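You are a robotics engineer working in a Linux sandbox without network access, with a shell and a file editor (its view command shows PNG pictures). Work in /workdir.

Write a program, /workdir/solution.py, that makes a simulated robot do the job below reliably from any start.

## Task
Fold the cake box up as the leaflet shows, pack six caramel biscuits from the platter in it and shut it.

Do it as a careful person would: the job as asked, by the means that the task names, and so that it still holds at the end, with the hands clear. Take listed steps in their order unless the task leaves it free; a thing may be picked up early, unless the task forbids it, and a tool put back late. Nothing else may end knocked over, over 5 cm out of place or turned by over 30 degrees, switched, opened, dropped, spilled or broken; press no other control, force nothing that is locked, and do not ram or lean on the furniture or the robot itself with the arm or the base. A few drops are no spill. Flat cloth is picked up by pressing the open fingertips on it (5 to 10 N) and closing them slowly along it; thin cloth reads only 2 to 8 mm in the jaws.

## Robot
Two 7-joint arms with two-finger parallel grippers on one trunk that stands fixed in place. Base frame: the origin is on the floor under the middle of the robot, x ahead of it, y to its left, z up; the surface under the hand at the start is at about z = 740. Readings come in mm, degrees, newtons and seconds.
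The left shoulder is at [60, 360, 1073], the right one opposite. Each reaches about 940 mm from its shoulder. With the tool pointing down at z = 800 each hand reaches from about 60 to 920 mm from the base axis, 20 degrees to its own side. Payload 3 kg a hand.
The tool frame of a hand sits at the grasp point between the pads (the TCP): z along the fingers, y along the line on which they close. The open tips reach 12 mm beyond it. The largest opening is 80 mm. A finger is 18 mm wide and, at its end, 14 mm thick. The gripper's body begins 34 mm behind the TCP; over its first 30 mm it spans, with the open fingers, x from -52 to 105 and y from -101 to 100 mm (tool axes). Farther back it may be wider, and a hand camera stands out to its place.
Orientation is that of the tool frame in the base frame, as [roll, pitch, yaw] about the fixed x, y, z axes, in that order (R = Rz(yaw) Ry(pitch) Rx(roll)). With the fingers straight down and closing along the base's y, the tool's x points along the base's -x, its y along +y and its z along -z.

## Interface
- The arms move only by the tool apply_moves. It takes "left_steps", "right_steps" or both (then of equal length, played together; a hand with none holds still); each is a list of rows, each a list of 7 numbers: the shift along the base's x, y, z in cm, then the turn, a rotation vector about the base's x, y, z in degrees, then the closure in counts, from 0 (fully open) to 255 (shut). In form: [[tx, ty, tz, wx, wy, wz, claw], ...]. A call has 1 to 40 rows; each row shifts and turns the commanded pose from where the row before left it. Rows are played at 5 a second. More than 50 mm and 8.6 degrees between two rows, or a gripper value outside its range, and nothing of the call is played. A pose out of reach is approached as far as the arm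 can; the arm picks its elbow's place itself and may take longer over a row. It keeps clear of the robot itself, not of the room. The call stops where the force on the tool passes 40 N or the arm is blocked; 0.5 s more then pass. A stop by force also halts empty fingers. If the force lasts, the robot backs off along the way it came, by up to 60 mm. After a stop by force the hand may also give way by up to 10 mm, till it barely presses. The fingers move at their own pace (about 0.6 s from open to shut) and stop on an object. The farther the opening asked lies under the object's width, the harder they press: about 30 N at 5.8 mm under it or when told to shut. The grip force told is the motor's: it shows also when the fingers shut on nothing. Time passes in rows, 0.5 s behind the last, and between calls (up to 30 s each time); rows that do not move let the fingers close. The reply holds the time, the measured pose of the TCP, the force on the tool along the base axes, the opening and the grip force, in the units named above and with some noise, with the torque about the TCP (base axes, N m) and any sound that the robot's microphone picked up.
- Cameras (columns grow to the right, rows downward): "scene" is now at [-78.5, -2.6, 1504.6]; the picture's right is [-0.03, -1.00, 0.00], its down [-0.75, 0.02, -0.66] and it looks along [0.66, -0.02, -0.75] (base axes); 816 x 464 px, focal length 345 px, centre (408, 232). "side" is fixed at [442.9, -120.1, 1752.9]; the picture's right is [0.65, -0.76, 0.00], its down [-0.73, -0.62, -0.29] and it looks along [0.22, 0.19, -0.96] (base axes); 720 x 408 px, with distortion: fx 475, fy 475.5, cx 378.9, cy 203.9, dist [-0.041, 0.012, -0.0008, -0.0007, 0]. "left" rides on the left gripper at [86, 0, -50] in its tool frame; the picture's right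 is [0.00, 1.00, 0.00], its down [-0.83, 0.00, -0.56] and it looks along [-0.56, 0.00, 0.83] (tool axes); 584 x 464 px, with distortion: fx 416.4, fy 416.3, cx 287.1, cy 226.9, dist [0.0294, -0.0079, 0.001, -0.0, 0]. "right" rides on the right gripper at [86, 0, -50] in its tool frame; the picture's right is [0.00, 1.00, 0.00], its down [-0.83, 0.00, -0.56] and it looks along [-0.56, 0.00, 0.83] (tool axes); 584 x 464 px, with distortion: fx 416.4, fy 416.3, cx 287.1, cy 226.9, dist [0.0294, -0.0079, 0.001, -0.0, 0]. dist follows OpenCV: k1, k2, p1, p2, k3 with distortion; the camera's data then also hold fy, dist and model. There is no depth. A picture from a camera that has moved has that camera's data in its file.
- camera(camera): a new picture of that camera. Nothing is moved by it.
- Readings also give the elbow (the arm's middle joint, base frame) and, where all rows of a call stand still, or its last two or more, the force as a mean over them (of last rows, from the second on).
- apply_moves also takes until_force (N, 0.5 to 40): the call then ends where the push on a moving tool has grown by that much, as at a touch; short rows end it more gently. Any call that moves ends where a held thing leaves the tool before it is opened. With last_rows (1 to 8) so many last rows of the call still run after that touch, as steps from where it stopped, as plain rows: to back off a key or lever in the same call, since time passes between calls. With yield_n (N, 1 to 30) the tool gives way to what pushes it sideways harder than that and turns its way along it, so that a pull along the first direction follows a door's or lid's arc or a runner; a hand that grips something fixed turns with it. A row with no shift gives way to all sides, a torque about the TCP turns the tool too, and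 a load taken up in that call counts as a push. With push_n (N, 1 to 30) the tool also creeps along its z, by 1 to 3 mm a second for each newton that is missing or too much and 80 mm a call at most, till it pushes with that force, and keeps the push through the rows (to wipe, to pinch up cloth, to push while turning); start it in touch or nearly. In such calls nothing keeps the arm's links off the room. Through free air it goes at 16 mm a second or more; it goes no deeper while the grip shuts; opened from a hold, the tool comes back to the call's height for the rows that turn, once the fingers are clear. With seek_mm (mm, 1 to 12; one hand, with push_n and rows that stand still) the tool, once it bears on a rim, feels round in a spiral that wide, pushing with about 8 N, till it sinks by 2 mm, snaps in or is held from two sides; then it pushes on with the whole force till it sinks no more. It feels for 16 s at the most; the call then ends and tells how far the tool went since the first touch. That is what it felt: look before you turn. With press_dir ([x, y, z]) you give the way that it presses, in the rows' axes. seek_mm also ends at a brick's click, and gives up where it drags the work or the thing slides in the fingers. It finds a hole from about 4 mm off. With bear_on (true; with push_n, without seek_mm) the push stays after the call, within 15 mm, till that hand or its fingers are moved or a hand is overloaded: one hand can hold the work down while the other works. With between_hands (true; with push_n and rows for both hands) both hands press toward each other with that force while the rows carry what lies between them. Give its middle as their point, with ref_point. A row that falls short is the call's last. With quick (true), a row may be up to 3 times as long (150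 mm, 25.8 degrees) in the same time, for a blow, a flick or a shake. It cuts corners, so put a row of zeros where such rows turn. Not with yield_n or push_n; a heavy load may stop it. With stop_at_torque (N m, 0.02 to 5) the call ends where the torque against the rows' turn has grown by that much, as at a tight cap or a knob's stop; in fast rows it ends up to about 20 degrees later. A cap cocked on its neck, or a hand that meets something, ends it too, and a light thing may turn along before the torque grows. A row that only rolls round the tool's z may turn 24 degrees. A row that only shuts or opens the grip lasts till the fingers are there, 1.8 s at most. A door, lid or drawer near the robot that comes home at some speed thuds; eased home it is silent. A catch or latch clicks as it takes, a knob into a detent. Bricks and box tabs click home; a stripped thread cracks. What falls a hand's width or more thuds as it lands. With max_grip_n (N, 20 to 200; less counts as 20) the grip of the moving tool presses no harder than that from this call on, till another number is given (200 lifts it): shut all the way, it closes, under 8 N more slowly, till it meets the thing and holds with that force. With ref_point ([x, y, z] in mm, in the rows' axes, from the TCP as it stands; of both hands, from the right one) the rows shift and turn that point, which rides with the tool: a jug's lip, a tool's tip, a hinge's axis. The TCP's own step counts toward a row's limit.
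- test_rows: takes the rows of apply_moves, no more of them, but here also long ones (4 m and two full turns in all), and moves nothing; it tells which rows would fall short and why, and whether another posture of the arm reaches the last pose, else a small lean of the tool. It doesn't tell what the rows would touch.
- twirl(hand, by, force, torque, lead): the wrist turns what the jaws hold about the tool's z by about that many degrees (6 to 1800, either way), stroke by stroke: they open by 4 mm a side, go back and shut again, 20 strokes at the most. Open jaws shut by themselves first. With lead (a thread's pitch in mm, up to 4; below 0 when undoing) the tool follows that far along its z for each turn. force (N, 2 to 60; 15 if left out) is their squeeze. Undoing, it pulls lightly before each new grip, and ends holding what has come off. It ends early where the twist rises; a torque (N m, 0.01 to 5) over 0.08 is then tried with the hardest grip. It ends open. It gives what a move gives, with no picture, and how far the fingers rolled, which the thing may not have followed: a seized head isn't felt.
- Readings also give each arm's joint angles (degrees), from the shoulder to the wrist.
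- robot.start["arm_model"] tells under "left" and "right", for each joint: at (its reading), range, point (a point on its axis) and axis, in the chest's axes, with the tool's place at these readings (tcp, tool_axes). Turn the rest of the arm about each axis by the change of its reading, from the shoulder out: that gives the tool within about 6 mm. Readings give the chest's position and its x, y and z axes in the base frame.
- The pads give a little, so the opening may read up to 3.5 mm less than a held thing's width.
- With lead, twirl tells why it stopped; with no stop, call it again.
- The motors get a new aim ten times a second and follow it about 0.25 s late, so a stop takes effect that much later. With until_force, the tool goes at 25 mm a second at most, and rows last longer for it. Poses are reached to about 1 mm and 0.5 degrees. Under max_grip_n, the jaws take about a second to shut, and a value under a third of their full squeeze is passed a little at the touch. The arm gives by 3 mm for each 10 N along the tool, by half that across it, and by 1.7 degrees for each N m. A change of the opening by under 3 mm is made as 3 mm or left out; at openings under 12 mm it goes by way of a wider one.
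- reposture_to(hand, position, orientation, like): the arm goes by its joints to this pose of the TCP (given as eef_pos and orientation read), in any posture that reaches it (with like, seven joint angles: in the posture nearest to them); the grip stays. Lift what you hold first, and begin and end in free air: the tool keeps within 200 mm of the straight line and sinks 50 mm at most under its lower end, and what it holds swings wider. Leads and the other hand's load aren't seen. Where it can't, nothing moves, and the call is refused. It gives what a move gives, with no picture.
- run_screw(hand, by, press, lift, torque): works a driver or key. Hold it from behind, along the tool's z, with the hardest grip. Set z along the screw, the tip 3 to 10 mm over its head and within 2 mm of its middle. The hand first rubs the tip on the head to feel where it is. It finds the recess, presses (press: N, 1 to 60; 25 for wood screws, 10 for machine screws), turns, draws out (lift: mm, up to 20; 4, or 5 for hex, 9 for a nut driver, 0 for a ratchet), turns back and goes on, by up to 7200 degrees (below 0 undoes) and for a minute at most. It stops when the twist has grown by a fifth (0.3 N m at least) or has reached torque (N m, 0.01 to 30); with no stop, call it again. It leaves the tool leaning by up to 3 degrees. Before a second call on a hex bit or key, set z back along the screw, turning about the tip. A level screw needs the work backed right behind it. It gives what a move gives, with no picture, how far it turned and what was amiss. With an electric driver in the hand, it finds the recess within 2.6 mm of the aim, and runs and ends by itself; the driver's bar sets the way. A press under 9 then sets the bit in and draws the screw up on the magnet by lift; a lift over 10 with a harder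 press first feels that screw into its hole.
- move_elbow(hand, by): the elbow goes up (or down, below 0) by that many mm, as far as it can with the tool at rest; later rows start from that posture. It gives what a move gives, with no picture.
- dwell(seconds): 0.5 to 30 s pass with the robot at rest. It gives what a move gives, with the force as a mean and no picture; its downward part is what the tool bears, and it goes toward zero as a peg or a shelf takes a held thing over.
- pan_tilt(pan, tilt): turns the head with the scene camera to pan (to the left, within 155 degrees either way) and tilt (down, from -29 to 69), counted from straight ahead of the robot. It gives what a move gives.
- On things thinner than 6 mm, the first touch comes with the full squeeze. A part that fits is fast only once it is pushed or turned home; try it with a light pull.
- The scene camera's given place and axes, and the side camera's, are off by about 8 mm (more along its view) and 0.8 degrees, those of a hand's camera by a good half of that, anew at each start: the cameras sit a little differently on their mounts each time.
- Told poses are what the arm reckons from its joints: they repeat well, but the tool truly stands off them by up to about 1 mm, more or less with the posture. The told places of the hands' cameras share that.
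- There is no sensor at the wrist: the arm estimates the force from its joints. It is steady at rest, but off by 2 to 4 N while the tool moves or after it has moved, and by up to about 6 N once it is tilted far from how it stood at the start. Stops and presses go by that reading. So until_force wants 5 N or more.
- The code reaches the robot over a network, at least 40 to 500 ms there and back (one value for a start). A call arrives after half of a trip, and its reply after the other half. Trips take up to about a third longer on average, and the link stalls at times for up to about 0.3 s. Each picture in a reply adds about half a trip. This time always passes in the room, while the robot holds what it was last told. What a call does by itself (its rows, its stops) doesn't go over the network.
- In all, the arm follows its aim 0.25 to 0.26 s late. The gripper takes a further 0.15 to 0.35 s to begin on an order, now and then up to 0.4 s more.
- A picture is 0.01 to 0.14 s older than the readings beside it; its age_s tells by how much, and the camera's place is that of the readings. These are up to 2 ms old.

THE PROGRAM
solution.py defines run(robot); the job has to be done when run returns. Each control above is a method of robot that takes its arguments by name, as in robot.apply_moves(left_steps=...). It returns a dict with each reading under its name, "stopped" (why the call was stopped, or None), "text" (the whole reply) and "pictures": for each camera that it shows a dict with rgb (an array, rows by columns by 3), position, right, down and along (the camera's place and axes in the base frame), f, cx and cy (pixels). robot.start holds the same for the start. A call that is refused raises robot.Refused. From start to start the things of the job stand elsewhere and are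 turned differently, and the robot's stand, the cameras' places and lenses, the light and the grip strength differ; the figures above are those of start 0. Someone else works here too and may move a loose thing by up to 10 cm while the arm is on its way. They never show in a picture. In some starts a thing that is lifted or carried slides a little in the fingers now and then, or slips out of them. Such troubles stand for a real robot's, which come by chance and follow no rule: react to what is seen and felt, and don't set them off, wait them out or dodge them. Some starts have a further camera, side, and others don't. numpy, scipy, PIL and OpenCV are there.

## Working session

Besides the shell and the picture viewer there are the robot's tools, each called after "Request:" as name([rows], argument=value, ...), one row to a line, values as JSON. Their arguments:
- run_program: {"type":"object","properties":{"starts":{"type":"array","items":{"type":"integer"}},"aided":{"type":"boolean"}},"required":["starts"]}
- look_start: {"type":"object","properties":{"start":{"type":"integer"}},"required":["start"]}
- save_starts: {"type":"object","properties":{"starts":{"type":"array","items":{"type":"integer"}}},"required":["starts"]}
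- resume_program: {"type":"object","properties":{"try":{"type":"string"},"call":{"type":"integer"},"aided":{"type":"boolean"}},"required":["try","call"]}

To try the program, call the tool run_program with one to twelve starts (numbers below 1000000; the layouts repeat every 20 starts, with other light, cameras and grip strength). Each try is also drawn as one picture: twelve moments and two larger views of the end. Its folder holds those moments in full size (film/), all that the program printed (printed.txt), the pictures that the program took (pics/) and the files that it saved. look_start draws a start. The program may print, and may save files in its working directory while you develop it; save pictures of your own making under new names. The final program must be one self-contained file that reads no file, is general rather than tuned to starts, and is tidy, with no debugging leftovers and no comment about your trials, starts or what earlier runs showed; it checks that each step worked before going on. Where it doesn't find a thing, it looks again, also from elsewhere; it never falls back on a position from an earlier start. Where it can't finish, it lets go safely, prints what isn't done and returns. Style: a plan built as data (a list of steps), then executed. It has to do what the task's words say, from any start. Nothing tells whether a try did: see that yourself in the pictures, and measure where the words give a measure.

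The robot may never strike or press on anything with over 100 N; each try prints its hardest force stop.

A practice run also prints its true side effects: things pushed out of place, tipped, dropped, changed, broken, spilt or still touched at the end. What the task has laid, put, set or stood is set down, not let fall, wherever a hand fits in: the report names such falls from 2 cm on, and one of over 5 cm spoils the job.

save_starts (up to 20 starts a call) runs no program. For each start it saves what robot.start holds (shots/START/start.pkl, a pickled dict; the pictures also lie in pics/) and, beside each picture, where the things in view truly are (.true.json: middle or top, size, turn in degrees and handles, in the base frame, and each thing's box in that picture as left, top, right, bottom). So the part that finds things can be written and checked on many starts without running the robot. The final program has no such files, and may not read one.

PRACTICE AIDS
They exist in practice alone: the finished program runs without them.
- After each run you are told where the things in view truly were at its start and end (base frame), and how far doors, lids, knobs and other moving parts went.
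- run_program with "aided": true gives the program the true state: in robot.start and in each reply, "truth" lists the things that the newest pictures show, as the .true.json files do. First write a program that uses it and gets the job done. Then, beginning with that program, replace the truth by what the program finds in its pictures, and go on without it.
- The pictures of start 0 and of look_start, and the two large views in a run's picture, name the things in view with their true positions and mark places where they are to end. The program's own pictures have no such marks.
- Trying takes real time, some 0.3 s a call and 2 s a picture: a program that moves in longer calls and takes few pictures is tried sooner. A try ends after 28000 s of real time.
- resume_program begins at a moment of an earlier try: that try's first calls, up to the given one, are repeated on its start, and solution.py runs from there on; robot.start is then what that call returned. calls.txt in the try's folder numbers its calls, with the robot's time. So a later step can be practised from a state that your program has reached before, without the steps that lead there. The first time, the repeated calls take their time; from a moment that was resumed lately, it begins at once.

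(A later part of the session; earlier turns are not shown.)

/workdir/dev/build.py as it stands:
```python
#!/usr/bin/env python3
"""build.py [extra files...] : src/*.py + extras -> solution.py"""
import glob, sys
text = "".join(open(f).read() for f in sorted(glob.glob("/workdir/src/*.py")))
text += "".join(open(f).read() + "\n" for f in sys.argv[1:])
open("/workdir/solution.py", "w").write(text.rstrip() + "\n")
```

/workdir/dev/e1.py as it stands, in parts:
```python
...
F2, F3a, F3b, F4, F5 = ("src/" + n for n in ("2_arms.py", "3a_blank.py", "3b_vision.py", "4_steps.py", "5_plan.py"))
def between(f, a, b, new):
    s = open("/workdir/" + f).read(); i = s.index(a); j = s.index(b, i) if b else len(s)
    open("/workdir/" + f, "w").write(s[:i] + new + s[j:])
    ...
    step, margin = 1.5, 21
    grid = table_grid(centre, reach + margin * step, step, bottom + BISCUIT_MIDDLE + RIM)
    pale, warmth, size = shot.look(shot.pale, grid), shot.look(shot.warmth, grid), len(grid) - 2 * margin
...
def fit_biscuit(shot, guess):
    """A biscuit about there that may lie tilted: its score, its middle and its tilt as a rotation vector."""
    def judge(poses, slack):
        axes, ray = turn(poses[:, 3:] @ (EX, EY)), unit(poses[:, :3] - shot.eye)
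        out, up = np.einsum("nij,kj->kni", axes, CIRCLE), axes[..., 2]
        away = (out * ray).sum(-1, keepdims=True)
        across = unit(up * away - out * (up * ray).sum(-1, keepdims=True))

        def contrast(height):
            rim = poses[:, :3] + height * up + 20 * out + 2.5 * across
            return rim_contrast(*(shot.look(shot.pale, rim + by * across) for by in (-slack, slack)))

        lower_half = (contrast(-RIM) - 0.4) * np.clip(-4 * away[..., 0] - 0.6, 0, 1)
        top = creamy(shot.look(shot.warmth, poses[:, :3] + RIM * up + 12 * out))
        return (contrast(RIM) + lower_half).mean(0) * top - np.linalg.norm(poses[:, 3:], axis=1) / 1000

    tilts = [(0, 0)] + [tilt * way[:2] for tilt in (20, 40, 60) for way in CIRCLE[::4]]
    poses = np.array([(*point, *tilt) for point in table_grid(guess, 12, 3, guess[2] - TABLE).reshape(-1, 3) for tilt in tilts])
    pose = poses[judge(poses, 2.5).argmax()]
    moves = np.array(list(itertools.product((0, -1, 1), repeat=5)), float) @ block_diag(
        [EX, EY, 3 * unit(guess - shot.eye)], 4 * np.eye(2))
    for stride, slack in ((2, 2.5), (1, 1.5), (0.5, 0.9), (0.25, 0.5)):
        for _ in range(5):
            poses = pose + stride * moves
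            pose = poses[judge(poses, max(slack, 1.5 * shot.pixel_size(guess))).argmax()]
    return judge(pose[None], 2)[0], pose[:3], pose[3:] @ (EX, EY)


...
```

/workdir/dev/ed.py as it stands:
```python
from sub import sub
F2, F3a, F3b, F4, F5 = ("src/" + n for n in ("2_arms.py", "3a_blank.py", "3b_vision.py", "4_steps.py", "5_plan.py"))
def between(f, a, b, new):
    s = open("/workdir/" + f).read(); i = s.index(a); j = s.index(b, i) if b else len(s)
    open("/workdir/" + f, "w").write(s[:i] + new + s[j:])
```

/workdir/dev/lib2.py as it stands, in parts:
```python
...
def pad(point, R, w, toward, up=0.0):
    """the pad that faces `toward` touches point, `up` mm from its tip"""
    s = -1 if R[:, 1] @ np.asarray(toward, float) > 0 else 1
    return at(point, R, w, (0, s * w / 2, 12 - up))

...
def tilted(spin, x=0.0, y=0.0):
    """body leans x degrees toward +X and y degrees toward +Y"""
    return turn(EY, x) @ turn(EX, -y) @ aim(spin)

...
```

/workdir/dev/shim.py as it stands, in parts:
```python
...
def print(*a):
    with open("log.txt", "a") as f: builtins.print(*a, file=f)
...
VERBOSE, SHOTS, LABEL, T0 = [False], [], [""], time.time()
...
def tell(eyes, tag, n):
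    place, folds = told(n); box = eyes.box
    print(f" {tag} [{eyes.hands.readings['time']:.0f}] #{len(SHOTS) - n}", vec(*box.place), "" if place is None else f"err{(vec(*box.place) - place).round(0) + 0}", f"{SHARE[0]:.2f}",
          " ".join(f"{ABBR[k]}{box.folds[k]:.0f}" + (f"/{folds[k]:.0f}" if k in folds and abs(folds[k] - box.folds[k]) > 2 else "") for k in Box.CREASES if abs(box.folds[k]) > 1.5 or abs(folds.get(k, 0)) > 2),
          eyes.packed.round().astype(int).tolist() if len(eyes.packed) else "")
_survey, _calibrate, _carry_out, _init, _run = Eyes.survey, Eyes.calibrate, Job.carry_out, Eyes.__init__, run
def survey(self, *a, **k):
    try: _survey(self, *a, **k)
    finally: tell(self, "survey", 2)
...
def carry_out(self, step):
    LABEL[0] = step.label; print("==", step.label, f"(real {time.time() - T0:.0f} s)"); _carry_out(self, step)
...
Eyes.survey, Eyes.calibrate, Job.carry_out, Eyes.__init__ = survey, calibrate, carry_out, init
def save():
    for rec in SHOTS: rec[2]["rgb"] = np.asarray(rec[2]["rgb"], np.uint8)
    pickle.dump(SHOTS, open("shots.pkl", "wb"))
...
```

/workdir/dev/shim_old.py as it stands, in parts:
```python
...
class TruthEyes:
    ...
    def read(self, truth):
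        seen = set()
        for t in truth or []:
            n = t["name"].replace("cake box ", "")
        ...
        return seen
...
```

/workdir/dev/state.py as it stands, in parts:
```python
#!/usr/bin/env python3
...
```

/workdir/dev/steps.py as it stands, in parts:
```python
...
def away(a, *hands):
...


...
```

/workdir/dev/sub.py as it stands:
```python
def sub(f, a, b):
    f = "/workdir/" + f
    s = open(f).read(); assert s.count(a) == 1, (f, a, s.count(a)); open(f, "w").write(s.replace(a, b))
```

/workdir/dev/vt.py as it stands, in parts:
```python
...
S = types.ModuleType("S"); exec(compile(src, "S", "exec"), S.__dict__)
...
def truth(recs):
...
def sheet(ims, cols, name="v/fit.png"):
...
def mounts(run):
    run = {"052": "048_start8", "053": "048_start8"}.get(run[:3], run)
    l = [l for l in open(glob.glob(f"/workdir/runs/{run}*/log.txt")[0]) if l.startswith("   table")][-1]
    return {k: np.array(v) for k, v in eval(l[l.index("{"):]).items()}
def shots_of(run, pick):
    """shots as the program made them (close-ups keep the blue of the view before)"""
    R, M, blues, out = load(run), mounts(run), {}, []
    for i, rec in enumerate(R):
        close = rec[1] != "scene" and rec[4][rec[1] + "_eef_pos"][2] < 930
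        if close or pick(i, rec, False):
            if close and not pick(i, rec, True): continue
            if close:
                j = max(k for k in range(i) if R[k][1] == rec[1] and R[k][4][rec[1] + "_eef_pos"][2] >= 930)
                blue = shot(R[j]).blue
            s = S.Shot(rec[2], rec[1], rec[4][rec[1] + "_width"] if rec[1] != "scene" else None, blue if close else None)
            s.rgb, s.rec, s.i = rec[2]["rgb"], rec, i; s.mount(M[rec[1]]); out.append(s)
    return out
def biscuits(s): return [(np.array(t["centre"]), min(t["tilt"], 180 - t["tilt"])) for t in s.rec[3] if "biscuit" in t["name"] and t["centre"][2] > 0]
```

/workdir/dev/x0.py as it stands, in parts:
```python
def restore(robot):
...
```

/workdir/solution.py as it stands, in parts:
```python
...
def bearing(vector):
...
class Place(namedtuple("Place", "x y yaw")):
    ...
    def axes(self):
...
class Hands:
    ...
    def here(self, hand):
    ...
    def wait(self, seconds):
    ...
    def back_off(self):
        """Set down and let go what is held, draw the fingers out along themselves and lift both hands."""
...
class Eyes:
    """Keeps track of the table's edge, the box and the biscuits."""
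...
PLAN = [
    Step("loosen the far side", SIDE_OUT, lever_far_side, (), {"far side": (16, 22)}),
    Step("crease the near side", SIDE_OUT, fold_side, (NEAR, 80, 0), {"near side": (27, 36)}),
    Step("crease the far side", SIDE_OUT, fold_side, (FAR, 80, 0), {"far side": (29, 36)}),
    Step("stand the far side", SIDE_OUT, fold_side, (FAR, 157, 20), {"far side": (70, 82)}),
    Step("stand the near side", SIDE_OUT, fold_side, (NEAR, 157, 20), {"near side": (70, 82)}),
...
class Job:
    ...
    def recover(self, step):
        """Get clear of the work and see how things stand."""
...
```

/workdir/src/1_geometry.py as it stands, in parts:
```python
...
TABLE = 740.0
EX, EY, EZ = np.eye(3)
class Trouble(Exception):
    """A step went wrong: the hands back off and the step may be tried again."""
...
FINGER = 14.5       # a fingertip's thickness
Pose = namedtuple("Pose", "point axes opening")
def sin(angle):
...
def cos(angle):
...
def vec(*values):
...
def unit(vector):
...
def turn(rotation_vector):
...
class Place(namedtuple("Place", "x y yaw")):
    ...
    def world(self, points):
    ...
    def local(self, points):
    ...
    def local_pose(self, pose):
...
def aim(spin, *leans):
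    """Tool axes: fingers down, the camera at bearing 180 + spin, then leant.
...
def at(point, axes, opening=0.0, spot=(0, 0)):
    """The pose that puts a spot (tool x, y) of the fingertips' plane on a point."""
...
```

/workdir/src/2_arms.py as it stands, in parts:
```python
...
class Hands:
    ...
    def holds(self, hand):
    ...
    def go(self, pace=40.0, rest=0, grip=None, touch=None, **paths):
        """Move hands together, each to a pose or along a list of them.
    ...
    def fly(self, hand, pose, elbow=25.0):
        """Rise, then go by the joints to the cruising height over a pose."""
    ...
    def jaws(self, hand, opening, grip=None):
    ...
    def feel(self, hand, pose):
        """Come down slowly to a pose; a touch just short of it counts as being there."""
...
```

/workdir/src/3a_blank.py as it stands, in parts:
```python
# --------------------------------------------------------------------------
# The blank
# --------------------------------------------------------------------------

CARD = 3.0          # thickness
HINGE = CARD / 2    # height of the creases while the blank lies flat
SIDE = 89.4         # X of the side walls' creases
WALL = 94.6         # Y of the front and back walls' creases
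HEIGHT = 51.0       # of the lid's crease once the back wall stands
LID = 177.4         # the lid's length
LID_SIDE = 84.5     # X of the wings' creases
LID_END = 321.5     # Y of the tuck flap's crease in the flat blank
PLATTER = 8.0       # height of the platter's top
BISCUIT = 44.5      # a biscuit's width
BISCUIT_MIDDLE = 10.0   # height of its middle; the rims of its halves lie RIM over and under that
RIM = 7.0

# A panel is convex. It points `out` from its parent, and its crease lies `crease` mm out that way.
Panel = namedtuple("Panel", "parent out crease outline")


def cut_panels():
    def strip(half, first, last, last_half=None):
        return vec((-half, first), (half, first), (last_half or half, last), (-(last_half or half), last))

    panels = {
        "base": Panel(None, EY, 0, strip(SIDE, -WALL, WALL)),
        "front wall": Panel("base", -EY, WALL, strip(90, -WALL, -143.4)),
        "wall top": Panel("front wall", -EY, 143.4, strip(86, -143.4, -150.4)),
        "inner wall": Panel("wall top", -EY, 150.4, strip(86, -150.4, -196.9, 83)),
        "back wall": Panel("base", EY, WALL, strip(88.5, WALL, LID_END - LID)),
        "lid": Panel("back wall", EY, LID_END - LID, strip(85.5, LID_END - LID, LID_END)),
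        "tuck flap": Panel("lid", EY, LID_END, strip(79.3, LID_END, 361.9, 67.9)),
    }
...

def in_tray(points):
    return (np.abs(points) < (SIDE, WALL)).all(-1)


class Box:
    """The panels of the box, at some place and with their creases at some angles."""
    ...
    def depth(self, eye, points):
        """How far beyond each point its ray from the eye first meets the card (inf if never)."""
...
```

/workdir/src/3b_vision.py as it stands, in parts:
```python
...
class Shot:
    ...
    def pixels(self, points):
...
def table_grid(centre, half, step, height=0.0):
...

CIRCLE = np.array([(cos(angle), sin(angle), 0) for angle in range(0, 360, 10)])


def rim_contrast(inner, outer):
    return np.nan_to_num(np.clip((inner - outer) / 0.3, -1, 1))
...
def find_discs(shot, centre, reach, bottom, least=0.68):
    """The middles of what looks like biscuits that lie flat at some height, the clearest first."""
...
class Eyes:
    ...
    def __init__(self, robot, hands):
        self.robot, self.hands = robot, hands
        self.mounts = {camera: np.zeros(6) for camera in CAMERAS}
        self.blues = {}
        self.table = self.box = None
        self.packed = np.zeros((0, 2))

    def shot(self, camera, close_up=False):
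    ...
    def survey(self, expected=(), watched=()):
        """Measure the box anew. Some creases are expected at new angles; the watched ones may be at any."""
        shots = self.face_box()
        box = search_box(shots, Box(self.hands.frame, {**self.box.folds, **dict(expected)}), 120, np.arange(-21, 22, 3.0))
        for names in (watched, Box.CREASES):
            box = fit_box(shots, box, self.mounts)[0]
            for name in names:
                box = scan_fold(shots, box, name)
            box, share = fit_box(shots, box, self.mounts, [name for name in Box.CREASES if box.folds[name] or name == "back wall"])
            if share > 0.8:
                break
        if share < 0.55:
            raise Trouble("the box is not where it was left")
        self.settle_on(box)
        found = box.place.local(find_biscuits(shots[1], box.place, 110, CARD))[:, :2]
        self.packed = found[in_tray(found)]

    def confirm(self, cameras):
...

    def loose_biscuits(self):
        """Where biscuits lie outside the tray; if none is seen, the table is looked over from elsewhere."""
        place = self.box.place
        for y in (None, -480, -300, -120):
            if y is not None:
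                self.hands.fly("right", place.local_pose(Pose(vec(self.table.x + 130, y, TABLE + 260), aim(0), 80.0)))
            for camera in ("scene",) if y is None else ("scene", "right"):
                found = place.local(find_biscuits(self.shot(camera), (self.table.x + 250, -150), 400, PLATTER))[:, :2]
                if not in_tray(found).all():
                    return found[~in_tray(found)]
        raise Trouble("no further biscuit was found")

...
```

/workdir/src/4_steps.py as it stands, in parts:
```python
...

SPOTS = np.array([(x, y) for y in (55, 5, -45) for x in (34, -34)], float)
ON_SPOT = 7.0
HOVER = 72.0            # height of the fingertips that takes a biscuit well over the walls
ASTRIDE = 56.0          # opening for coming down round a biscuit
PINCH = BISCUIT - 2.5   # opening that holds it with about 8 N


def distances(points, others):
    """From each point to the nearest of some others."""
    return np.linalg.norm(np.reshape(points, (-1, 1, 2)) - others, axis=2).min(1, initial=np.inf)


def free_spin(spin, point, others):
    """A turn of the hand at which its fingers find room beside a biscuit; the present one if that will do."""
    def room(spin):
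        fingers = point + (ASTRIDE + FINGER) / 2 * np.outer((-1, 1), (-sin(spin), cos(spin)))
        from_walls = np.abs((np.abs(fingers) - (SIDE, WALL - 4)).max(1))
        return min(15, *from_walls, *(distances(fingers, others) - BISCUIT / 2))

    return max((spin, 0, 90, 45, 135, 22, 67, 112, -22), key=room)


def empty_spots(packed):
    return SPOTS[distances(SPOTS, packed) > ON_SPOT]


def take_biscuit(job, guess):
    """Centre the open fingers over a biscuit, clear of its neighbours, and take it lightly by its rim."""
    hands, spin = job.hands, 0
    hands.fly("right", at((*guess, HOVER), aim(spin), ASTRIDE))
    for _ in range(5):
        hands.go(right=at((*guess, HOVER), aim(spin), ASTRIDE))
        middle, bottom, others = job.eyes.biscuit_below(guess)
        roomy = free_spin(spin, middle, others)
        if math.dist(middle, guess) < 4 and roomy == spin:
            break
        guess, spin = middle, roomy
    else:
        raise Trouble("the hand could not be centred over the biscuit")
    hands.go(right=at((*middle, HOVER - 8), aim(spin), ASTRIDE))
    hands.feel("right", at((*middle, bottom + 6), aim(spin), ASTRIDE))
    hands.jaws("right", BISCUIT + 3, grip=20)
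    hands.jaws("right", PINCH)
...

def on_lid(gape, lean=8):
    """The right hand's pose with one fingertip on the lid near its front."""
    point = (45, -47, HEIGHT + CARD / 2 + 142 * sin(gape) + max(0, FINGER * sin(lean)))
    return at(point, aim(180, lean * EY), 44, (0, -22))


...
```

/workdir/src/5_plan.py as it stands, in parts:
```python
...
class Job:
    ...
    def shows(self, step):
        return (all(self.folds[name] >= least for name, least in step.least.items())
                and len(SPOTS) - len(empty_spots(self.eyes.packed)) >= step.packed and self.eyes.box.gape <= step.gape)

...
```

View /workdir/v/fit.png

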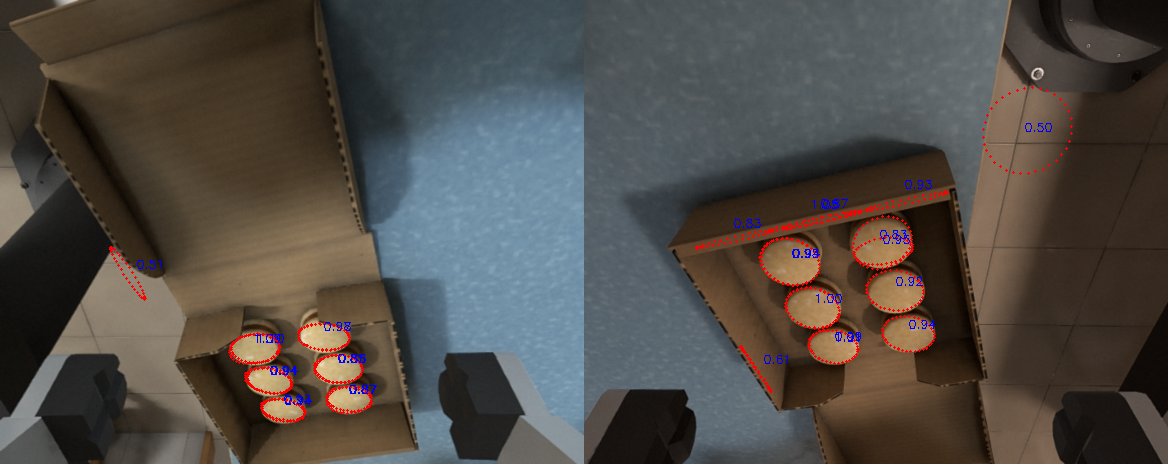

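```bash
cd /workdir/dev; cp ed.py e1.py; cat >> e1.py <<'E'
sub(F3a, '''PLATTER = 8.0       # height of the platter's top
BISCUIT = 44.5      # a biscuit's width
BISCUIT_MIDDLE = 10.0   # height of its middle; the rims of its halves lie RIM over and under that
RIM = 7.0
''', '')
sub(F3a, '''def in_tray(points):
    return (np.abs(points) < (SIDE, WALL)).all(-1)


''', '')
open("/workdir/" + F3a, "a").write('''# --------------------------------------------------------------------------
# The biscuits
# --------------------------------------------------------------------------

PLATTER = 8.0       # height of the platter's top
BISCUIT = 44.5      # a biscuit's width
MIDDLE = 10.0       # height of its middle
RIM = 7.0           # the rims of its two halves lie this far over and under the middle
SPOTS = np.array([(x, y) for y in (55, 5, -45) for x in (34, -34)], float)
CIRCLE = np.array([(cos(angle), sin(angle), 0) for angle in range(0, 360, 10)])


class Biscuit(namedtuple("Biscuit", "middle tilt")):
    """The tilt is a level rotation vector."""

    @property
    def sag(self):
        """How much lower it hangs for being tilted."""
        tilt = np.linalg.norm(self.tilt)
        return 20 * sin(tilt) + RIM * (cos(tilt) - 1)


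def distances(points, others):
    """From each point to the nearest of some others, as seen from above."""
    return np.linalg.norm(points[..., None, :2] - others[:, :2], axis=-1).min(-1, initial=np.inf)


def beyond_walls(points):
    """How far points lie outside the tray; negative inside it."""
    return (np.abs(points[..., :2]) - (SIDE, WALL - 2)).max(-1)


''')
sub(F3b, '''CIRCLE = np.array([(cos(angle), sin(angle), 0) for angle in range(0, 360, 10)])


''', '')
sub(F3b, "bottom + BISCUIT_MIDDLE + RIM", "bottom + MIDDLE + RIM")
sub(F3b, '''    """A biscuit about there that may lie tilted: its score, its middle and its tilt as a rotation vector."""
''', '''    """The biscuit about there, however it is tilted, and how well the picture bears it out."""
''')
sub(F3b, '''        away = (out * ray).sum(-1, keepdims=True)
        across = unit(up * away - out * (up * ray).sum(-1, keepdims=True))
''', '''        away, facing = (out * ray).sum(-1), -(up * ray).sum(-1)
        across = unit(up * away[..., None] + out * facing[:, None])
''')
sub(F3b, "np.clip(-4 * away[..., 0] - 0.6, 0, 1)", "np.clip(-4 * away - 0.6, 0, 1)")
sub(F3b, "RIM * up + 12 * out))\n", "RIM * up + 12 * out)) * (facing > 0.35)\n")
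sub(F3b, '''    return judge(pose[None], 2)[0], pose[:3], pose[3:] @ (EX, EY)
''', '''    return Biscuit(pose[:3], pose[3:] @ (EX, EY)), judge(pose[None], 2)[0]


def find_biscuits(shot, centre, reach):
    """The biscuits near a place, also those that lean on something or lie on each other."""
    fits = [fit_biscuit(shot, guess) for bottom in (5, 22) for guess in find_discs(shot, centre, reach, bottom, 0.3)]
    found = []
    for biscuit, score in sorted(fits, key=lambda fit: -fit[1]):
        if score > 0.75 and all(math.dist(biscuit.middle, other.middle) > 18 for other in found):
            found.append(biscuit)
    return found
''')
sub(F3b, '''        self.packed = np.zeros((0, 2))
''', '''        self.views = []
        self.packed = self.strays = np.zeros((0, 3))
        self.mislaid = False
''')
sub(F3b, '''        found = box.place.local(find_biscuits(shots[1], box.place, 110, CARD))[:, :2]
        self.packed = found[in_tray(found)]
''', '''        found = box.place.local(find_discs(shots[1], box.place, 110, CARD))
        on_spot = distances(found, SPOTS) < 7
        self.views, self.packed, self.strays = shots, found[on_spot], found[~on_spot & (beyond_walls(found) < 0)]
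''')
between(F3b, "    def loose_biscuits", None, '''    def unpacked(self, shots, centre, reach):
        """The middles of the biscuits in some pictures, but for those that are known to be packed."""
        place, middles = self.box.place, []
        for shot in shots:
            for biscuit in find_biscuits(shot, centre, reach):
                off_ray = np.cross(place.world(self.packed) - shot.eye, unit(biscuit.middle - shot.eye))
                if (np.linalg.norm(off_ray, axis=1) > 12).all():
                    middles.append(biscuit.middle)
        return place.local(np.reshape(middles, (-1, 3)))

    def on_table(self):
        found = self.box.place.local(find_discs(self.shot("scene"), (self.table.x + 250, -150), 400, PLATTER))
        return found[beyond_walls(found) > 0]

    def looks_for_biscuits(self):
        """Ever more thorough looks for biscuits that are still to be packed; those astray in the tray go first."""
        place = self.box.place
        if self.mislaid:
            self.mislaid = False
            yield self.unpacked(self.views, place, 130)
        yield self.strays
        yield self.on_table()
        yield self.unpacked(self.views, place, 200)
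        for y, spin in itertools.product((-120, -300, -480), (0, 90)):
            over = vec(self.table.x + 150, y, TABLE + 240)
            self.hands.fly("right", place.local_pose(Pose(over, aim(spin), 80.0)))
            yield self.unpacked([self.shot("right")], over + 100 * turn(spin * EZ) @ EX, 240)
            yield self.on_table()

    def next_biscuit(self):
        for found in self.looks_for_biscuits():
            if len(found):
                return Biscuit(min(found, key=lambda middle: math.hypot(*middle[:2]) - 5 * middle[2]), np.zeros(3))
        raise Trouble("no further biscuit was found")

    def biscuit_below(self, guess):
        """From the right hand's camera: the topmost biscuit about there, and the middles of its neighbours."""
        place, shot = self.box.place, self.shot("right", close_up=True)
        found = [Biscuit(place.local(middle), tilt @ place.axes) for middle, tilt in find_biscuits(shot, place.world(guess), 48)]
        if not found:
            raise Trouble("the biscuit is not where it was seen")
        biscuit = min(found, key=lambda other: math.dist(other.middle[:2], guess[:2]) - 5 * other.middle[2])
        others = place.local(find_discs(shot, place.world(guess), 110, PLATTER - 2, 0.6))
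        return biscuit, others[distances(others, biscuit.middle[None]) > 25]


''')
between(F4, "SPOTS = np.array", "def on_lid", '''HOVER = 72.0            # height of the fingertips that takes a biscuit well over the walls
ASTRIDE = 56.0          # opening for coming down round a biscuit
PINCH = BISCUIT - 2.5   # opening that holds it with about 8 N


def best_spin(box, spin, biscuit, others):
    """A turn of the hand at which its camera sees a biscuit and its fingers reach the rim; the present one if that will do."""
    def merit(other):
        ahead, sideways, _ = turn(other * EZ).T
        fingers = biscuit.middle + (ASTRIDE + FINGER) / 2 * np.outer((-1, 1), sideways)
        room = min(15, *np.abs(beyond_walls(fingers)), *(distances(fingers, others) - BISCUIT / 2))
        uneven = BISCUIT / 2 * sin(abs(biscuit.tilt @ ahead))
        eye = box.place.world(vec(*biscuit.middle[:2], HOVER + 62) - 86 * ahead)
        seen = (box.depth(eye, box.place.world(biscuit.middle + RIM * EZ + 20 * CIRCLE)) > 0).mean()
        return room - 2 * max(0, uneven - 4) + 20 * seen + 2 * (other == spin) - abs(other - 44) / 200

    return max(np.arange(-90, 181, 22.5), key=merit)


def take_biscuit(job, biscuit):
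    """Centre the open fingers over a biscuit, clear of its neighbours, and take it lightly by its rim."""
    hands, box = job.hands, job.eyes.box
    spin = best_spin(box, 0, biscuit, job.eyes.packed)
    hands.fly("right", at(biscuit.middle, aim(spin), ASTRIDE))
    for _ in range(5):
        guess, tried = biscuit.middle, spin
        hands.go(right=[at((*guess[:2], HOVER), aim(between), ASTRIDE) for between in (spin,)])
        biscuit, others = job.eyes.biscuit_below(guess)
        spin = best_spin(box, spin, biscuit, others)
        if math.dist(biscuit.middle[:2], guess[:2]) < 4 and spin == tried:
            break
    else:
        raise Trouble("the hand could not be centred over the biscuit")
    hands.go(right=at((*biscuit.middle[:2], HOVER - 8), aim(spin), ASTRIDE))
    hands.feel("right", at(biscuit.middle - 4 * EZ, aim(spin), ASTRIDE))
    hands.jaws("right", BISCUIT + 3, grip=20)
    hands.jaws("right", PINCH)
    if not hands.holds("right"):
        raise Trouble("no biscuit is between the pads")
    return biscuit, spin


def free_spot(eyes, taken):
    """The first spot with room on it. Under a biscuit that lay high there may be another."""
    lying = np.vstack([eyes.packed, eyes.strays])
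    lying = np.vstack([lying[distances(lying, taken[None]) > 20], *[taken] * int(taken[2] > CARD + 1.5 * MIDDLE)])
    return SPOTS[np.minimum(distances(SPOTS, lying), BISCUIT + 1).argmax()]


def pack(job):
    """Set the next biscuit down on a free spot."""
    hands, eyes = job.hands, job.eyes
    biscuit, spin = take_biscuit(job, eyes.next_biscuit())
    spot, lift, eyes.mislaid = free_spot(eyes, biscuit.middle), biscuit.sag * EZ, True
    way = np.linspace((*biscuit.middle[:2], spin), (*spot, 90), 13)
    heights = np.interp(np.abs(beyond_walls(way)), [50, 90], [HOVER, 48])
    path = [at(vec(x, y, height) + lift, aim(spin), PINCH) for (x, y, spin), height in zip(way, heights)]
    hands.go(right=path + [at(vec(*spot, 36) + lift, aim(90), PINCH)])
    hands.feel("right", at(vec(*spot, CARD + 6.5) + lift, aim(90), PINCH))
    hands.jaws("right", 52)
    hands.go(pace=20, grip=200, right=at((*spot, 80), aim(90), 52))
    eyes.mislaid = False


''')
sub(F4, '''        hands.go(right=[at((*guess[:2], HOVER), aim(between), ASTRIDE) for between in (spin,)])
''', '''        hands.go(right=[at((*guess[:2], HOVER), aim(step), ASTRIDE) for step in ((tried + spin) / 2, spin)])
        tried = spin
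''')
sub(F4, '''    spin = best_spin(box, 0, biscuit, job.eyes.packed)
''', '''    spin = tried = best_spin(box, 0, biscuit, job.eyes.packed)
''')
sub(F4, "        guess, tried = biscuit.middle, spin\n", "        guess = biscuit.middle\n")
sub(F5, "len(SPOTS) - len(empty_spots(self.eyes.packed)) >= step.packed", "len(self.eyes.packed) >= step.packed")
E
python3 e1.py; sed -n '/^def take_biscuit/,/^def free_spot/p' ../src/4_steps.py; tail -c 300 ../src/3a_blank.py; cat x0.py
```

```text
def take_biscuit(job, biscuit):
    """Centre the open fingers over a biscuit, clear of its neighbours, and take it lightly by its rim."""
    hands, box = job.hands, job.eyes.box
    spin = tried = best_spin(box, 0, biscuit, job.eyes.packed)
    hands.fly("right", at(biscuit.middle, aim(spin), ASTRIDE))
    for _ in range(5):
        guess = biscuit.middle
        hands.go(right=[at((*guess[:2], HOVER), aim(step), ASTRIDE) for step in ((tried + spin) / 2, spin)])
        tried = spin
        biscuit, others = job.eyes.biscuit_below(guess)
        spin = best_spin(box, spin, biscuit, others)
        if math.dist(biscuit.middle[:2], guess[:2]) < 4 and spin == tried:
            break
    else:
        raise Trouble("the hand could not be centred over the biscuit")
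    hands.go(right=at((*biscuit.middle[:2], HOVER - 8), aim(spin), ASTRIDE))
    hands.feel("right", at(biscuit.middle - 4 * EZ, aim(spin), ASTRIDE))
    hands.jaws("right", BISCUIT + 3, grip=20)
    hands.jaws("right", PINCH)
    if not hands.holds("right"):
        raise Trouble("no biscuit is between the pads")
    return biscuit, spin


def free_spot(eyes, taken):
t of some others, as seen from above."""
    return np.linalg.norm(points[..., None, :2] - others[:, :2], axis=-1).min(-1, initial=np.inf)


def beyond_walls(points):
    """How far points lie outside the tray; negative inside it."""
    return (np.abs(points[..., :2]) - (SIDE, WALL - 2)).max(-1)


def restore(robot):
    job = Job(robot); eyes = job.eyes
    eyes.table = Place(*[402.6, 0.0, -0.1])
    eyes.mounts.update({k: vec(*v) for k, v in {'left': [-1.55, -1.41, 0.56, -0.51, -0.1, 0.09], 'right': [-3.88, -2.83, 7.05, -0.26, -0.15, 0.06], 'scene': [0.79, 9.18, -6.58, -0.08, 0.04, -0.34]}.items()})
    folds = dict.fromkeys(Box.NAMES, 0.0); back = {v: k for k, v in ABBR.items()}
    folds.update({back[a]: float(b) for a, b in [('FW', '90'), ('wt', '80'), ('iw', '99'), ('tf', '52'), ('ns', '91'), ('nw', '92'), ('nfe', '88'), ('nbe', '89'), ('fs', '91'), ('fw', '95'), ('ffe', '88'), ('fbe', '90')]})
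    eyes.settle_on(Box([493.0, 174.1, 14.9], folds))
    eyes.packed = np.reshape([[-36, 7], [32, 56], [-35, 57], [32, 6], [32, -42]], (-1, 2)).astype(float)
    for cam in CAMERAS: eyes.blues[cam] = eyes.shot("scene").blue
    return job
```

```bash
cd /workdir; python3 - <<'E'
import re
p="dev/shim.py"; s=open(p).read()
s=s.replace('''eyes.packed.round().astype(int).tolist() if len(eyes.packed) else "")''','''eyes.packed[:, :2].round().astype(int).tolist() if len(eyes.packed) else "", f"strays {eyes.strays[:, :2].round()}" if len(eyes.strays) else "")''')
s=s.replace('''def save():''','''_below, _next = Eyes.biscuit_below, Eyes.next_biscuit
def true_biscuits(place): return [(place.local(vec(*t["centre"])), min(t["tilt"], 180 - t["tilt"])) for t in SHOTS[-1][3] or [] if "biscuit" in t["name"]]
def below(self, guess):
    t0 = time.process_time(); b, others = _below(self, guess); T = true_biscuits(self.box.place); s = ""
    if T: c, t = min(T, key=lambda e: np.linalg.norm(e[0] - b.middle)); s = f"err{b.middle - c} true tilt {t}"
    print(f" survey below #{len(SHOTS) - 1} spin {bearing(self.hands.here('right').axes[:, 0] * -1):.0f}", b.middle, b.tilt[:2].round(), len(others), s, f"{time.process_time() - t0:.1f}s"); return b, others
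def nxt(self):
    t0 = time.process_time(); b = _next(self); print(" survey next", b.middle, f"{time.process_time() - t0:.1f}s"); return b
Eyes.biscuit_below, Eyes.next_biscuit = below, nxt
def save():''')
open(p,"w").write(s)
for p in ("dev/state.py","dev/x0.py"):
    s=open(p).read()
    s=re.sub(r"eyes.packed = (np.reshape\(.*\)\.astype\(float\))", r"eyes.packed = np.pad(\1, ((0, 0), (0, 1)), constant_values=13)", s)
    open(p,"w").write(s)
E
cat > dev/x1.py <<'E'
def run(robot):
  try:
    job = restore(robot); hands, eyes = job.hands, job.eyes
    step = [s for s in PLAN if s.packed == 6][0]
    hands.back_off(); eyes.survey()
    job.carry_out(step)
    for k, (x, y, moving) in enumerate(DROPS):
        LABEL[0] = f"drop {k}"
        b, spin = take_biscuit(job, Biscuit(vec(*SPOTS[5], 13), np.zeros(3)))
        hands.go(right=[at((*b.middle[:2], HOVER), aim(spin), PINCH), at((x, y - 120 * moving, HOVER), aim(90), PINCH)])
        if moving:
            hands.go(pace=30, right=[at((x, y - 60, HOVER), aim(90), PINCH), at((x, y - 30, HOVER), aim(90), 54), at((x, y + 60, HOVER), aim(90), 54)])
        else: hands.jaws("right", 54)
        hands.wait(1); eyes.mislaid = True
        job.recover(step)
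        eyes.shot("scene")
        print("#### release", k, x, y, moving, "lies", [(q.round().tolist(), t) for q, t in true_biscuits(eyes.box.place) if distances(q, SPOTS[:5]) > 6 or q[2] > 16])
        job.carry_out(step)
  except Exception: print(traceback.format_exc())
  finally: save()
DROPS = ((-34, -108, 0), (-34, -97, 0), (-34, -90, 0), (-34, -83, 0), (-34, -72, 0), (-34, -114, 1), (-34, -100, 1), (0, -60, 0), (-34, -24, 0), (30, -40, 0), (0, 30, 0))
E
python3 dev/build.py dev/shim.py dev/x0.py dev/x1.py; python3 -m pyflakes solution.py 2>/dev/null | head
```

```text
(no output)
```

Request:
resume_program(try="048_start8", call=594, aided=true)

```text
start 8: the program ran to its end; ended at 1185 s after 38 calls; force stops 0; side effects: none; picture: runs/054_start8/film.png
truly, at the start (base frame, mm): cake box middle [544.0, 237.0, 741.0], turned -3.0 degrees; caramel biscuit middle [475.0, -65.0, 758.0], turned -110.0 degrees; cake box inside top [544.0, 239.0, 743.0], turned -3.0 degrees; caramel biscuit middle [619.0, -161.0, 758.0], turned 10.0 degrees; caramel biscuit middle [580.0, -94.0, 758.0], turned -70.0 degrees; caramel biscuit middle [541.0, -26.0, 758.0], turned -150.0 degrees; caramel biscuit middle [514.0, -132.0, 758.0], turned -30.0 degrees; caramel biscuit middle [553.0, -200.0, 758.0], turned 50.0 degrees; red t-shirt middle [776.0, -307.0, 772.0], its own corners (two of the hem, then the upper outer ends) [[758.0, -316.0, 761.0], [779.0, -322.0, 741.0], [795.0, -247.0, 741.0], [800.0, -412.0, 747.0]], the middle of its top edge [838.0, -311.0, 741.0], 19% lying open; cake box right side middle [658.0, 232.0, 741.0], turned to 0.0 degrees (shut 90.0, open 0.0); platter middle [547.0, -113.0, 744.0], turned -150.0 degrees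; cake box right front ear middle [652.0, 111.0, 741.0], turned to -0.0 degrees (shut 90.0, open 0.0); cake box right back ear middle [663.0, 350.0, 741.0], turned to 0.0 degrees (shut 90.0, open 0.0); cake box leaflet middle [898.0, 194.0, 873.0], turned -93.0 degrees; cake box front wall middle [538.0, 118.0, 741.0], turned to -0.0 degrees (shut 90.0, open 0.0); cake box back wall middle [549.0, 356.0, 741.0], turned to -0.0 degrees (shut 90.0, open 0.0)
truly, at the end (base frame, mm): cake box middle [493.0, 174.0, 741.0], turned 15.0 degrees; caramel biscuit middle [510.0, 236.0, 753.0], turned 60.0 degrees; cake box inside top [493.0, 175.0, 743.0], turned 15.0 degrees; caramel biscuit middle [446.0, 219.0, 753.0], turned -20.0 degrees; caramel biscuit middle [523.0, 187.0, 753.0], turned 140.0 degrees; caramel biscuit middle [458.0, 171.0, 753.0], turned -60.0 degrees; caramel biscuit middle [536.0, 141.0, 753.0], turned 101.0 degrees; caramel biscuit middle [471.0, 122.0, 753.0], turned 20.0 degrees; cake box wall top middle [517.0, 85.0, 791.0], turned to 76.2 degrees (shut 90.0, open 0.0); cake box left front ear middle [459.0, 70.0, 766.0], turned to 89.6 degrees (shut 90.0, open 0.0); cake box inner wall middle [516.0, 89.0, 768.0], turned to 102.7 degrees (shut 90.0, open 0.0); cake box front wall middle [518.0, 82.0, 766.0], turned to 89.6 degrees (shut 90.0, open 0.0); cake box left side middle [407.0, 150.0, 766.0], turned to 89.9 degrees (shut 90.0, open 0.0); cake box right front ear middle [575.0, 101.0, 766.0], turned to 89.6 degrees (shut 90.0, open 0.0); cake box right side middle [580.0, 197.0, 766.0], turned to 89.9 degrees (shut 90.0, open 0.0); cake box left back ear middle [410.0, 247.0, 766.0], turned to 87.5 degrees (shut 90.0, open 0.0)
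truly, parts that move: cake box right side turns from 90 (shut) to 0 (open) degrees: 0 at the start, 0 to 89.9 on the way, 89.9 at the end; cake box right front ear turns from 90 (shut) to 0 (open) degrees: -0 at the start, -0 to 89.6 on the way, 89.6 at the end; cake box right back ear turns from 90 (shut) to 0 (open) degrees: 0 at the start, 0 to 0 on the way, 0 at the end; cake box front wall turns from 90 (shut) to 0 (open) degrees: -0 at the start, -0 to 89.6 on the way, 89.6 at the end; cake box back wall turns from 90 (shut) to 0 (open) degrees: -0 at the start, -0 to -0 on the way, -0 at the end; cake box wall top turns from 90 (shut) to 0 (open) degrees: 76.2 at the start, 76.2 to 76.2 on the way, 76.2 at the end; cake box inner wall turns from 90 (shut) to 0 (open) degrees: 102.7 at the start, 102.7 to 102.7 on the way, 102.7 at the end; cake box right lid wing turns from 90 (shut) to 0 (open) degrees: 97.8 at the start, 97.8 to 97.8 on the way, 97.8 at the end
```

```bash
cd /workdir; cut -c1-220 runs/054_start8/log.txt
```

```text
 survey [1140] #3 [493.  174.2  14.9] err[0. 0. 0.] 0.96 FW90 wt80/76 iw99/103 tf53 ns91 nw95 nfe88 nbe89 fs91 fw97 ffe88 fbe90 [[-36, 7], [32, 56], [-35, 57], [32, 6], [32, -42]] 
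== pack biscuit 6 (real 8 s)
 survey next [  15. -280.   18.] 0.3s
 survey below #6 spin -0 [  15.1 -280.6   17.4] [0. 0.] 0 err[ 0.1  1.  -0.6] true tilt 0 0.3s
 survey [1171] #7 [493.  174.   14.9] err[0. 0. 0.] 0.96 FW90 wt80/76 iw99/103 tf57/52 ns91 nw96 nfe88 nbe89 fs91 fw97 ffe88 fbe90 [[-36, 7], [32, 56], [-35, 57], [32, 6], [-35, -42], [32, -42]] 
 survey below #9 spin 112 [-38.7 -34.    6. ] [-20.  -3.] 3 err[-4.1 10.6 -7. ] true tilt 0 0.8s
 survey below #10 spin 112 [-35.  -44.1  12.5] [-4. -7.] 3 err[-0.4  0.5 -0.5] true tilt 0 0.8s
 survey below #11 spin 112 [-38.3 -34.6   6.6] [-21.  -3.] 3 err[-3.6  9.9 -6.4] true tilt 0 0.8s
 survey below #12 spin 112 [-35.3 -44.5  13.1] [-6. -7.] 3 err[-0.6  0.   0.1] true tilt 0 0.8s
 survey below #13 spin 112 [-39.  -34.4   3.6] [-8.  2.] 3 err[-4.3 10.2 -9.4] true tilt 0 0.8s
Traceback (most recent call last):
  File "solution.py", line 1498, in run
    b, spin = take_biscuit(job, Biscuit(vec(*SPOTS[5], 13), np.zeros(3)))
              ~~~~~~~~~~~~^^^^^^^^^^^^^^^^^^^^^^^^^^^^^^^^^^^^^^^^^^^^^^^
  File "solution.py", line 1182, in take_biscuit
    raise Trouble("the hand could not be centred over the biscuit")
<run_path>.Trouble: the hand could not be centred over the biscuit
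```

```bash
cd /workdir/dev; sed -i 's/run = {"052": "048_start8", "053": "048_start8"}.get(run\[:3\], run)/run = "048_start8" if "052" <= run[:3] <= "059" else run/' vt.py; cat > t13.py <<'E'
from vt import *
import sys
ss = shots_of(sys.argv[1], lambda i, rec, close: i in eval(sys.argv[2]))
ims = []
for s in ss:
    tcp = np.array(s.rec[4][s.camera + "_eef_pos"]); im = np.ascontiguousarray(s.rgb).copy()
    c, reach = (tcp, 48) if tcp[2] < 900 else (truth([s.rec])[0], 130)
    for bottom in (5, 22):
        for g in S.find_discs(s, c, reach, bottom, 0.3):
            (m, t), score = S.fit_biscuit(s, g); A = S.turn(t)
            if score > 0.6:
                for p in s.pixels(m + 7 * A[:, 2] + 22.2 * S.CIRCLE @ A.T): cv2.circle(im, tuple(int(v) for v in p), 1, (255, 0, 0) if bottom == 5 else (0, 255, 0), -1)
                cv2.putText(im, f"{score:.2f}", tuple(int(v) for v in s.pixels(m) + (0, bottom)), 0, 0.4, (0, 0, 255))
    ims.append(im)
sheet(ims, min(3, len(ims)))
E
python3 t13.py 054 "(9,10,13)"
```

```text
(no output)
```

View /workdir/v/fit.png

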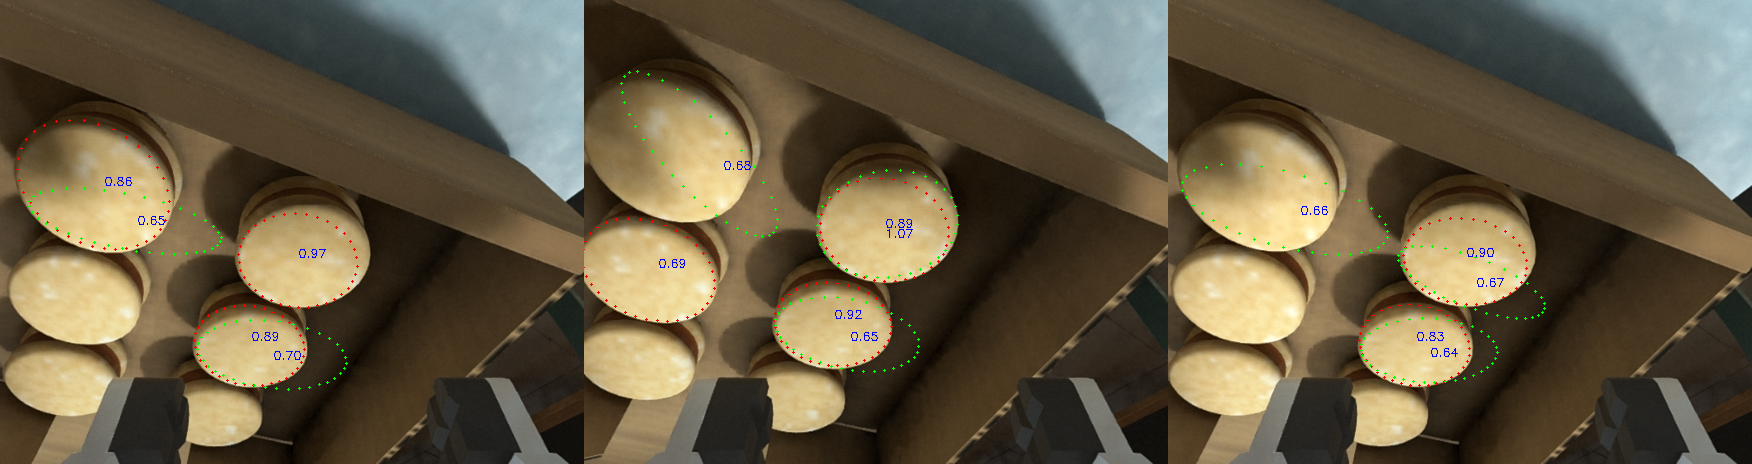

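```bash
cd /workdir/dev; cp ed.py e1.py; cat >> e1.py <<'E'
sub(F3b, '''        return (contrast(RIM) + lower_half).mean(0) * top - np.linalg.norm(poses[:, 3:], axis=1) / 1000
''', '''        sunk = np.maximum(0, TABLE + 2.5 + MIDDLE + sag(poses[:, 3:]) - poses[:, 2])
        return (contrast(RIM) + lower_half).mean(0) * top - sunk / 20 - sag(poses[:, 3:]) / 300
''')
between(F3a, "class Biscuit", "def distances", '''Biscuit = namedtuple("Biscuit", "middle tilt")      # the tilt is a level rotation vector


def sag(tilts):
    """How much lower a biscuit reaches for being tilted."""
    angles = np.radians(np.linalg.norm(tilts, axis=-1))
    return 20 * np.sin(angles) + RIM * (np.cos(angles) - 1)


''')
sub(F3a, "range(0, 360, 10)])\n\n\nBiscuit", "range(0, 360, 10)])\n\nBiscuit")
sub(F4, "biscuit.sag * EZ", "sag(biscuit.tilt) * EZ")
sub(F3b, '''    poses = np.array([(*point, *tilt) for point in table_grid(guess, 12, 3, guess[2] - TABLE).reshape(-1, 3) for tilt in tilts])
''', '''    points, ray = table_grid(guess, 12, 3, guess[2] - TABLE).reshape(-1, 3), unit(guess - shot.eye)
    poses = np.array([(*(point + sag(tilt) * ray / ray[2]), *tilt) for tilt in tilts for point in points])
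''')
sub(F3b, '''@ block_diag(
        [EX, EY, 3 * unit(guess - shot.eye)], 4 * np.eye(2))''', '''@ block_diag([EX, EY, 3 * ray], 4 * np.eye(2))''')
sub(F3b, "for bottom in (5, 22)", "for bottom in (5, 20)")
E
python3 e1.py; sed -i 's/(5, 22)/(5, 20)/' t13.py
cat > t14.py <<'E'
from vt import *
import sys
"""close-ups: error of the biscuit chosen by biscuit_below's rule"""
for run in sys.argv[1:]:
    for s in shots_of(run, lambda i, rec, close: close and rec[1] == "right" and rec[4]["right_eef_pos"][2] < 840 and (rec[0].startswith(("pack", "drop", "fix", "lies")))):
        tcp = np.array(s.rec[4]["right_eef_pos"]); T = biscuits(s); t0 = time.time()
        fits = [S.fit_biscuit(s, g) for bottom in (5, 20) for g in S.find_discs(s, tcp, 48, bottom, 0.3)]
        F = S.find_biscuits(s, tcp, 48)
        if not F: print(run, s.i, "none", [(round(f[1], 2)) for f in fits]); continue
        b = min(F, key=lambda o: np.linalg.norm(o.middle[:2] - tcp[:2]) - 5 * o.middle[2])
        c, t = min(T, key=lambda e: np.linalg.norm(e[0] - b.middle))
        score = [f[1] for f in fits if np.allclose(f[0].middle, b.middle)][0]
        false = [round(f[1], 2) for f in fits if min(np.linalg.norm(e[0] - f[0].middle) for e in T) > 15]
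        print(run, s.i, "err", (b.middle - c).round(1), "tilt", round(np.linalg.norm(b.tilt)), t, "score", round(score, 2), "false", float(max(false, default=0)), "off", np.linalg.norm(c[:2] - tcp[:2]).round())
E
python3 t14.py 054 048_start17 046_start6;  python3 t13.py 054 "(9,10,13)"
```

```text
054 6 err [ 1.1  0.8 -2.5] tilt 1 0 score 1.2 false 0.0 off 2.0
054 9 err [ 0.1 -0.7  1.4] tilt 6 0 score 0.96 false 0.72 off 1.0
054 10 err [ 0.1 -0.6  2. ] tilt 7 0 score 1.08 false 0.68 off 11.0
054 11 err [ 0.2 -0.7  1.4] tilt 6 0 score 0.96 false 0.68 off 0.0
054 12 err [ 0.3 -0.7  2. ] tilt 8 0 score 1.09 false 0.71 off 10.0
054 13 err [ 0.2 -0.4  1.4] tilt 7 0 score 0.94 false 0.7 off 1.0
048_start17 90 err [-0.2  0.7 -1.5] tilt 0 0 score 1.14 false 0.0 off 29.0
048_start17 91 err [-1.3  0.3 -0.1] tilt 1 0 score 1.21 false 0.0 off 2.0
048_start17 95 err [-1.3  1.4 -2.4] tilt 2 0 score 1.2 false 0.54 off 2.0
048_start17 99 err [-1.8  0.4  1.5] tilt 2 0 score 1.21 false 0.0 off 1.0
048_start17 103 err [-1.3  0.8 -0.9] tilt 1 0 score 1.2 false 0.0 off 0.0
048_start17 107 err [ 0.2  0.8 -1.8] tilt 0 0 score 1.2 false 0.0 off 1.0
048_start17 111 err [ 0.2  0.2 -0.9] tilt 1 0 score 1.2 false 0.0 off 0.0
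048_start17 115 err [-1.8  0.1  1.1] tilt 1 0 score 1.2 false 0.0 off 1.0
046_start6 98 err [-0.2  0.8 -0.2] tilt 1 0 score 1.2 false 0.1 off 0.0
046_start6 102 err [-0.4  1.4 -0. ] tilt 1 0 score 1.2 false 0.0 off 0.0
046_start6 106 err [ 0.9  1.5 -2.4] tilt 0 0 score 1.19 false 0.0 off 1.0
046_start6 110 err [-0.5  2.5 -0.6] tilt 1 0 score 1.19 false 0.0 off 0.0
046_start6 114 err [ 7.8  7.7 -0.2] tilt 13 0 score 0.75 false 0.0 off 72.0
046_start6 118 err [-1.5  1.   1.2] tilt 1 0 score 1.2 false 0.0 off 2.0
046_start6 122 err [-1.4  0.9  1.7] tilt 2 0 score 1.2 false 0.0 off 1.0
```

```bash
cd /workdir; sed -i 's/facing > 0.35/facing > 0.42/; s/if score > 0.75 and all/if score > 0.8 and all/' src/3b_vision.py; python3 dev/build.py dev/shim.py dev/x0.py dev/x1.py
```

```text
(no output)
```

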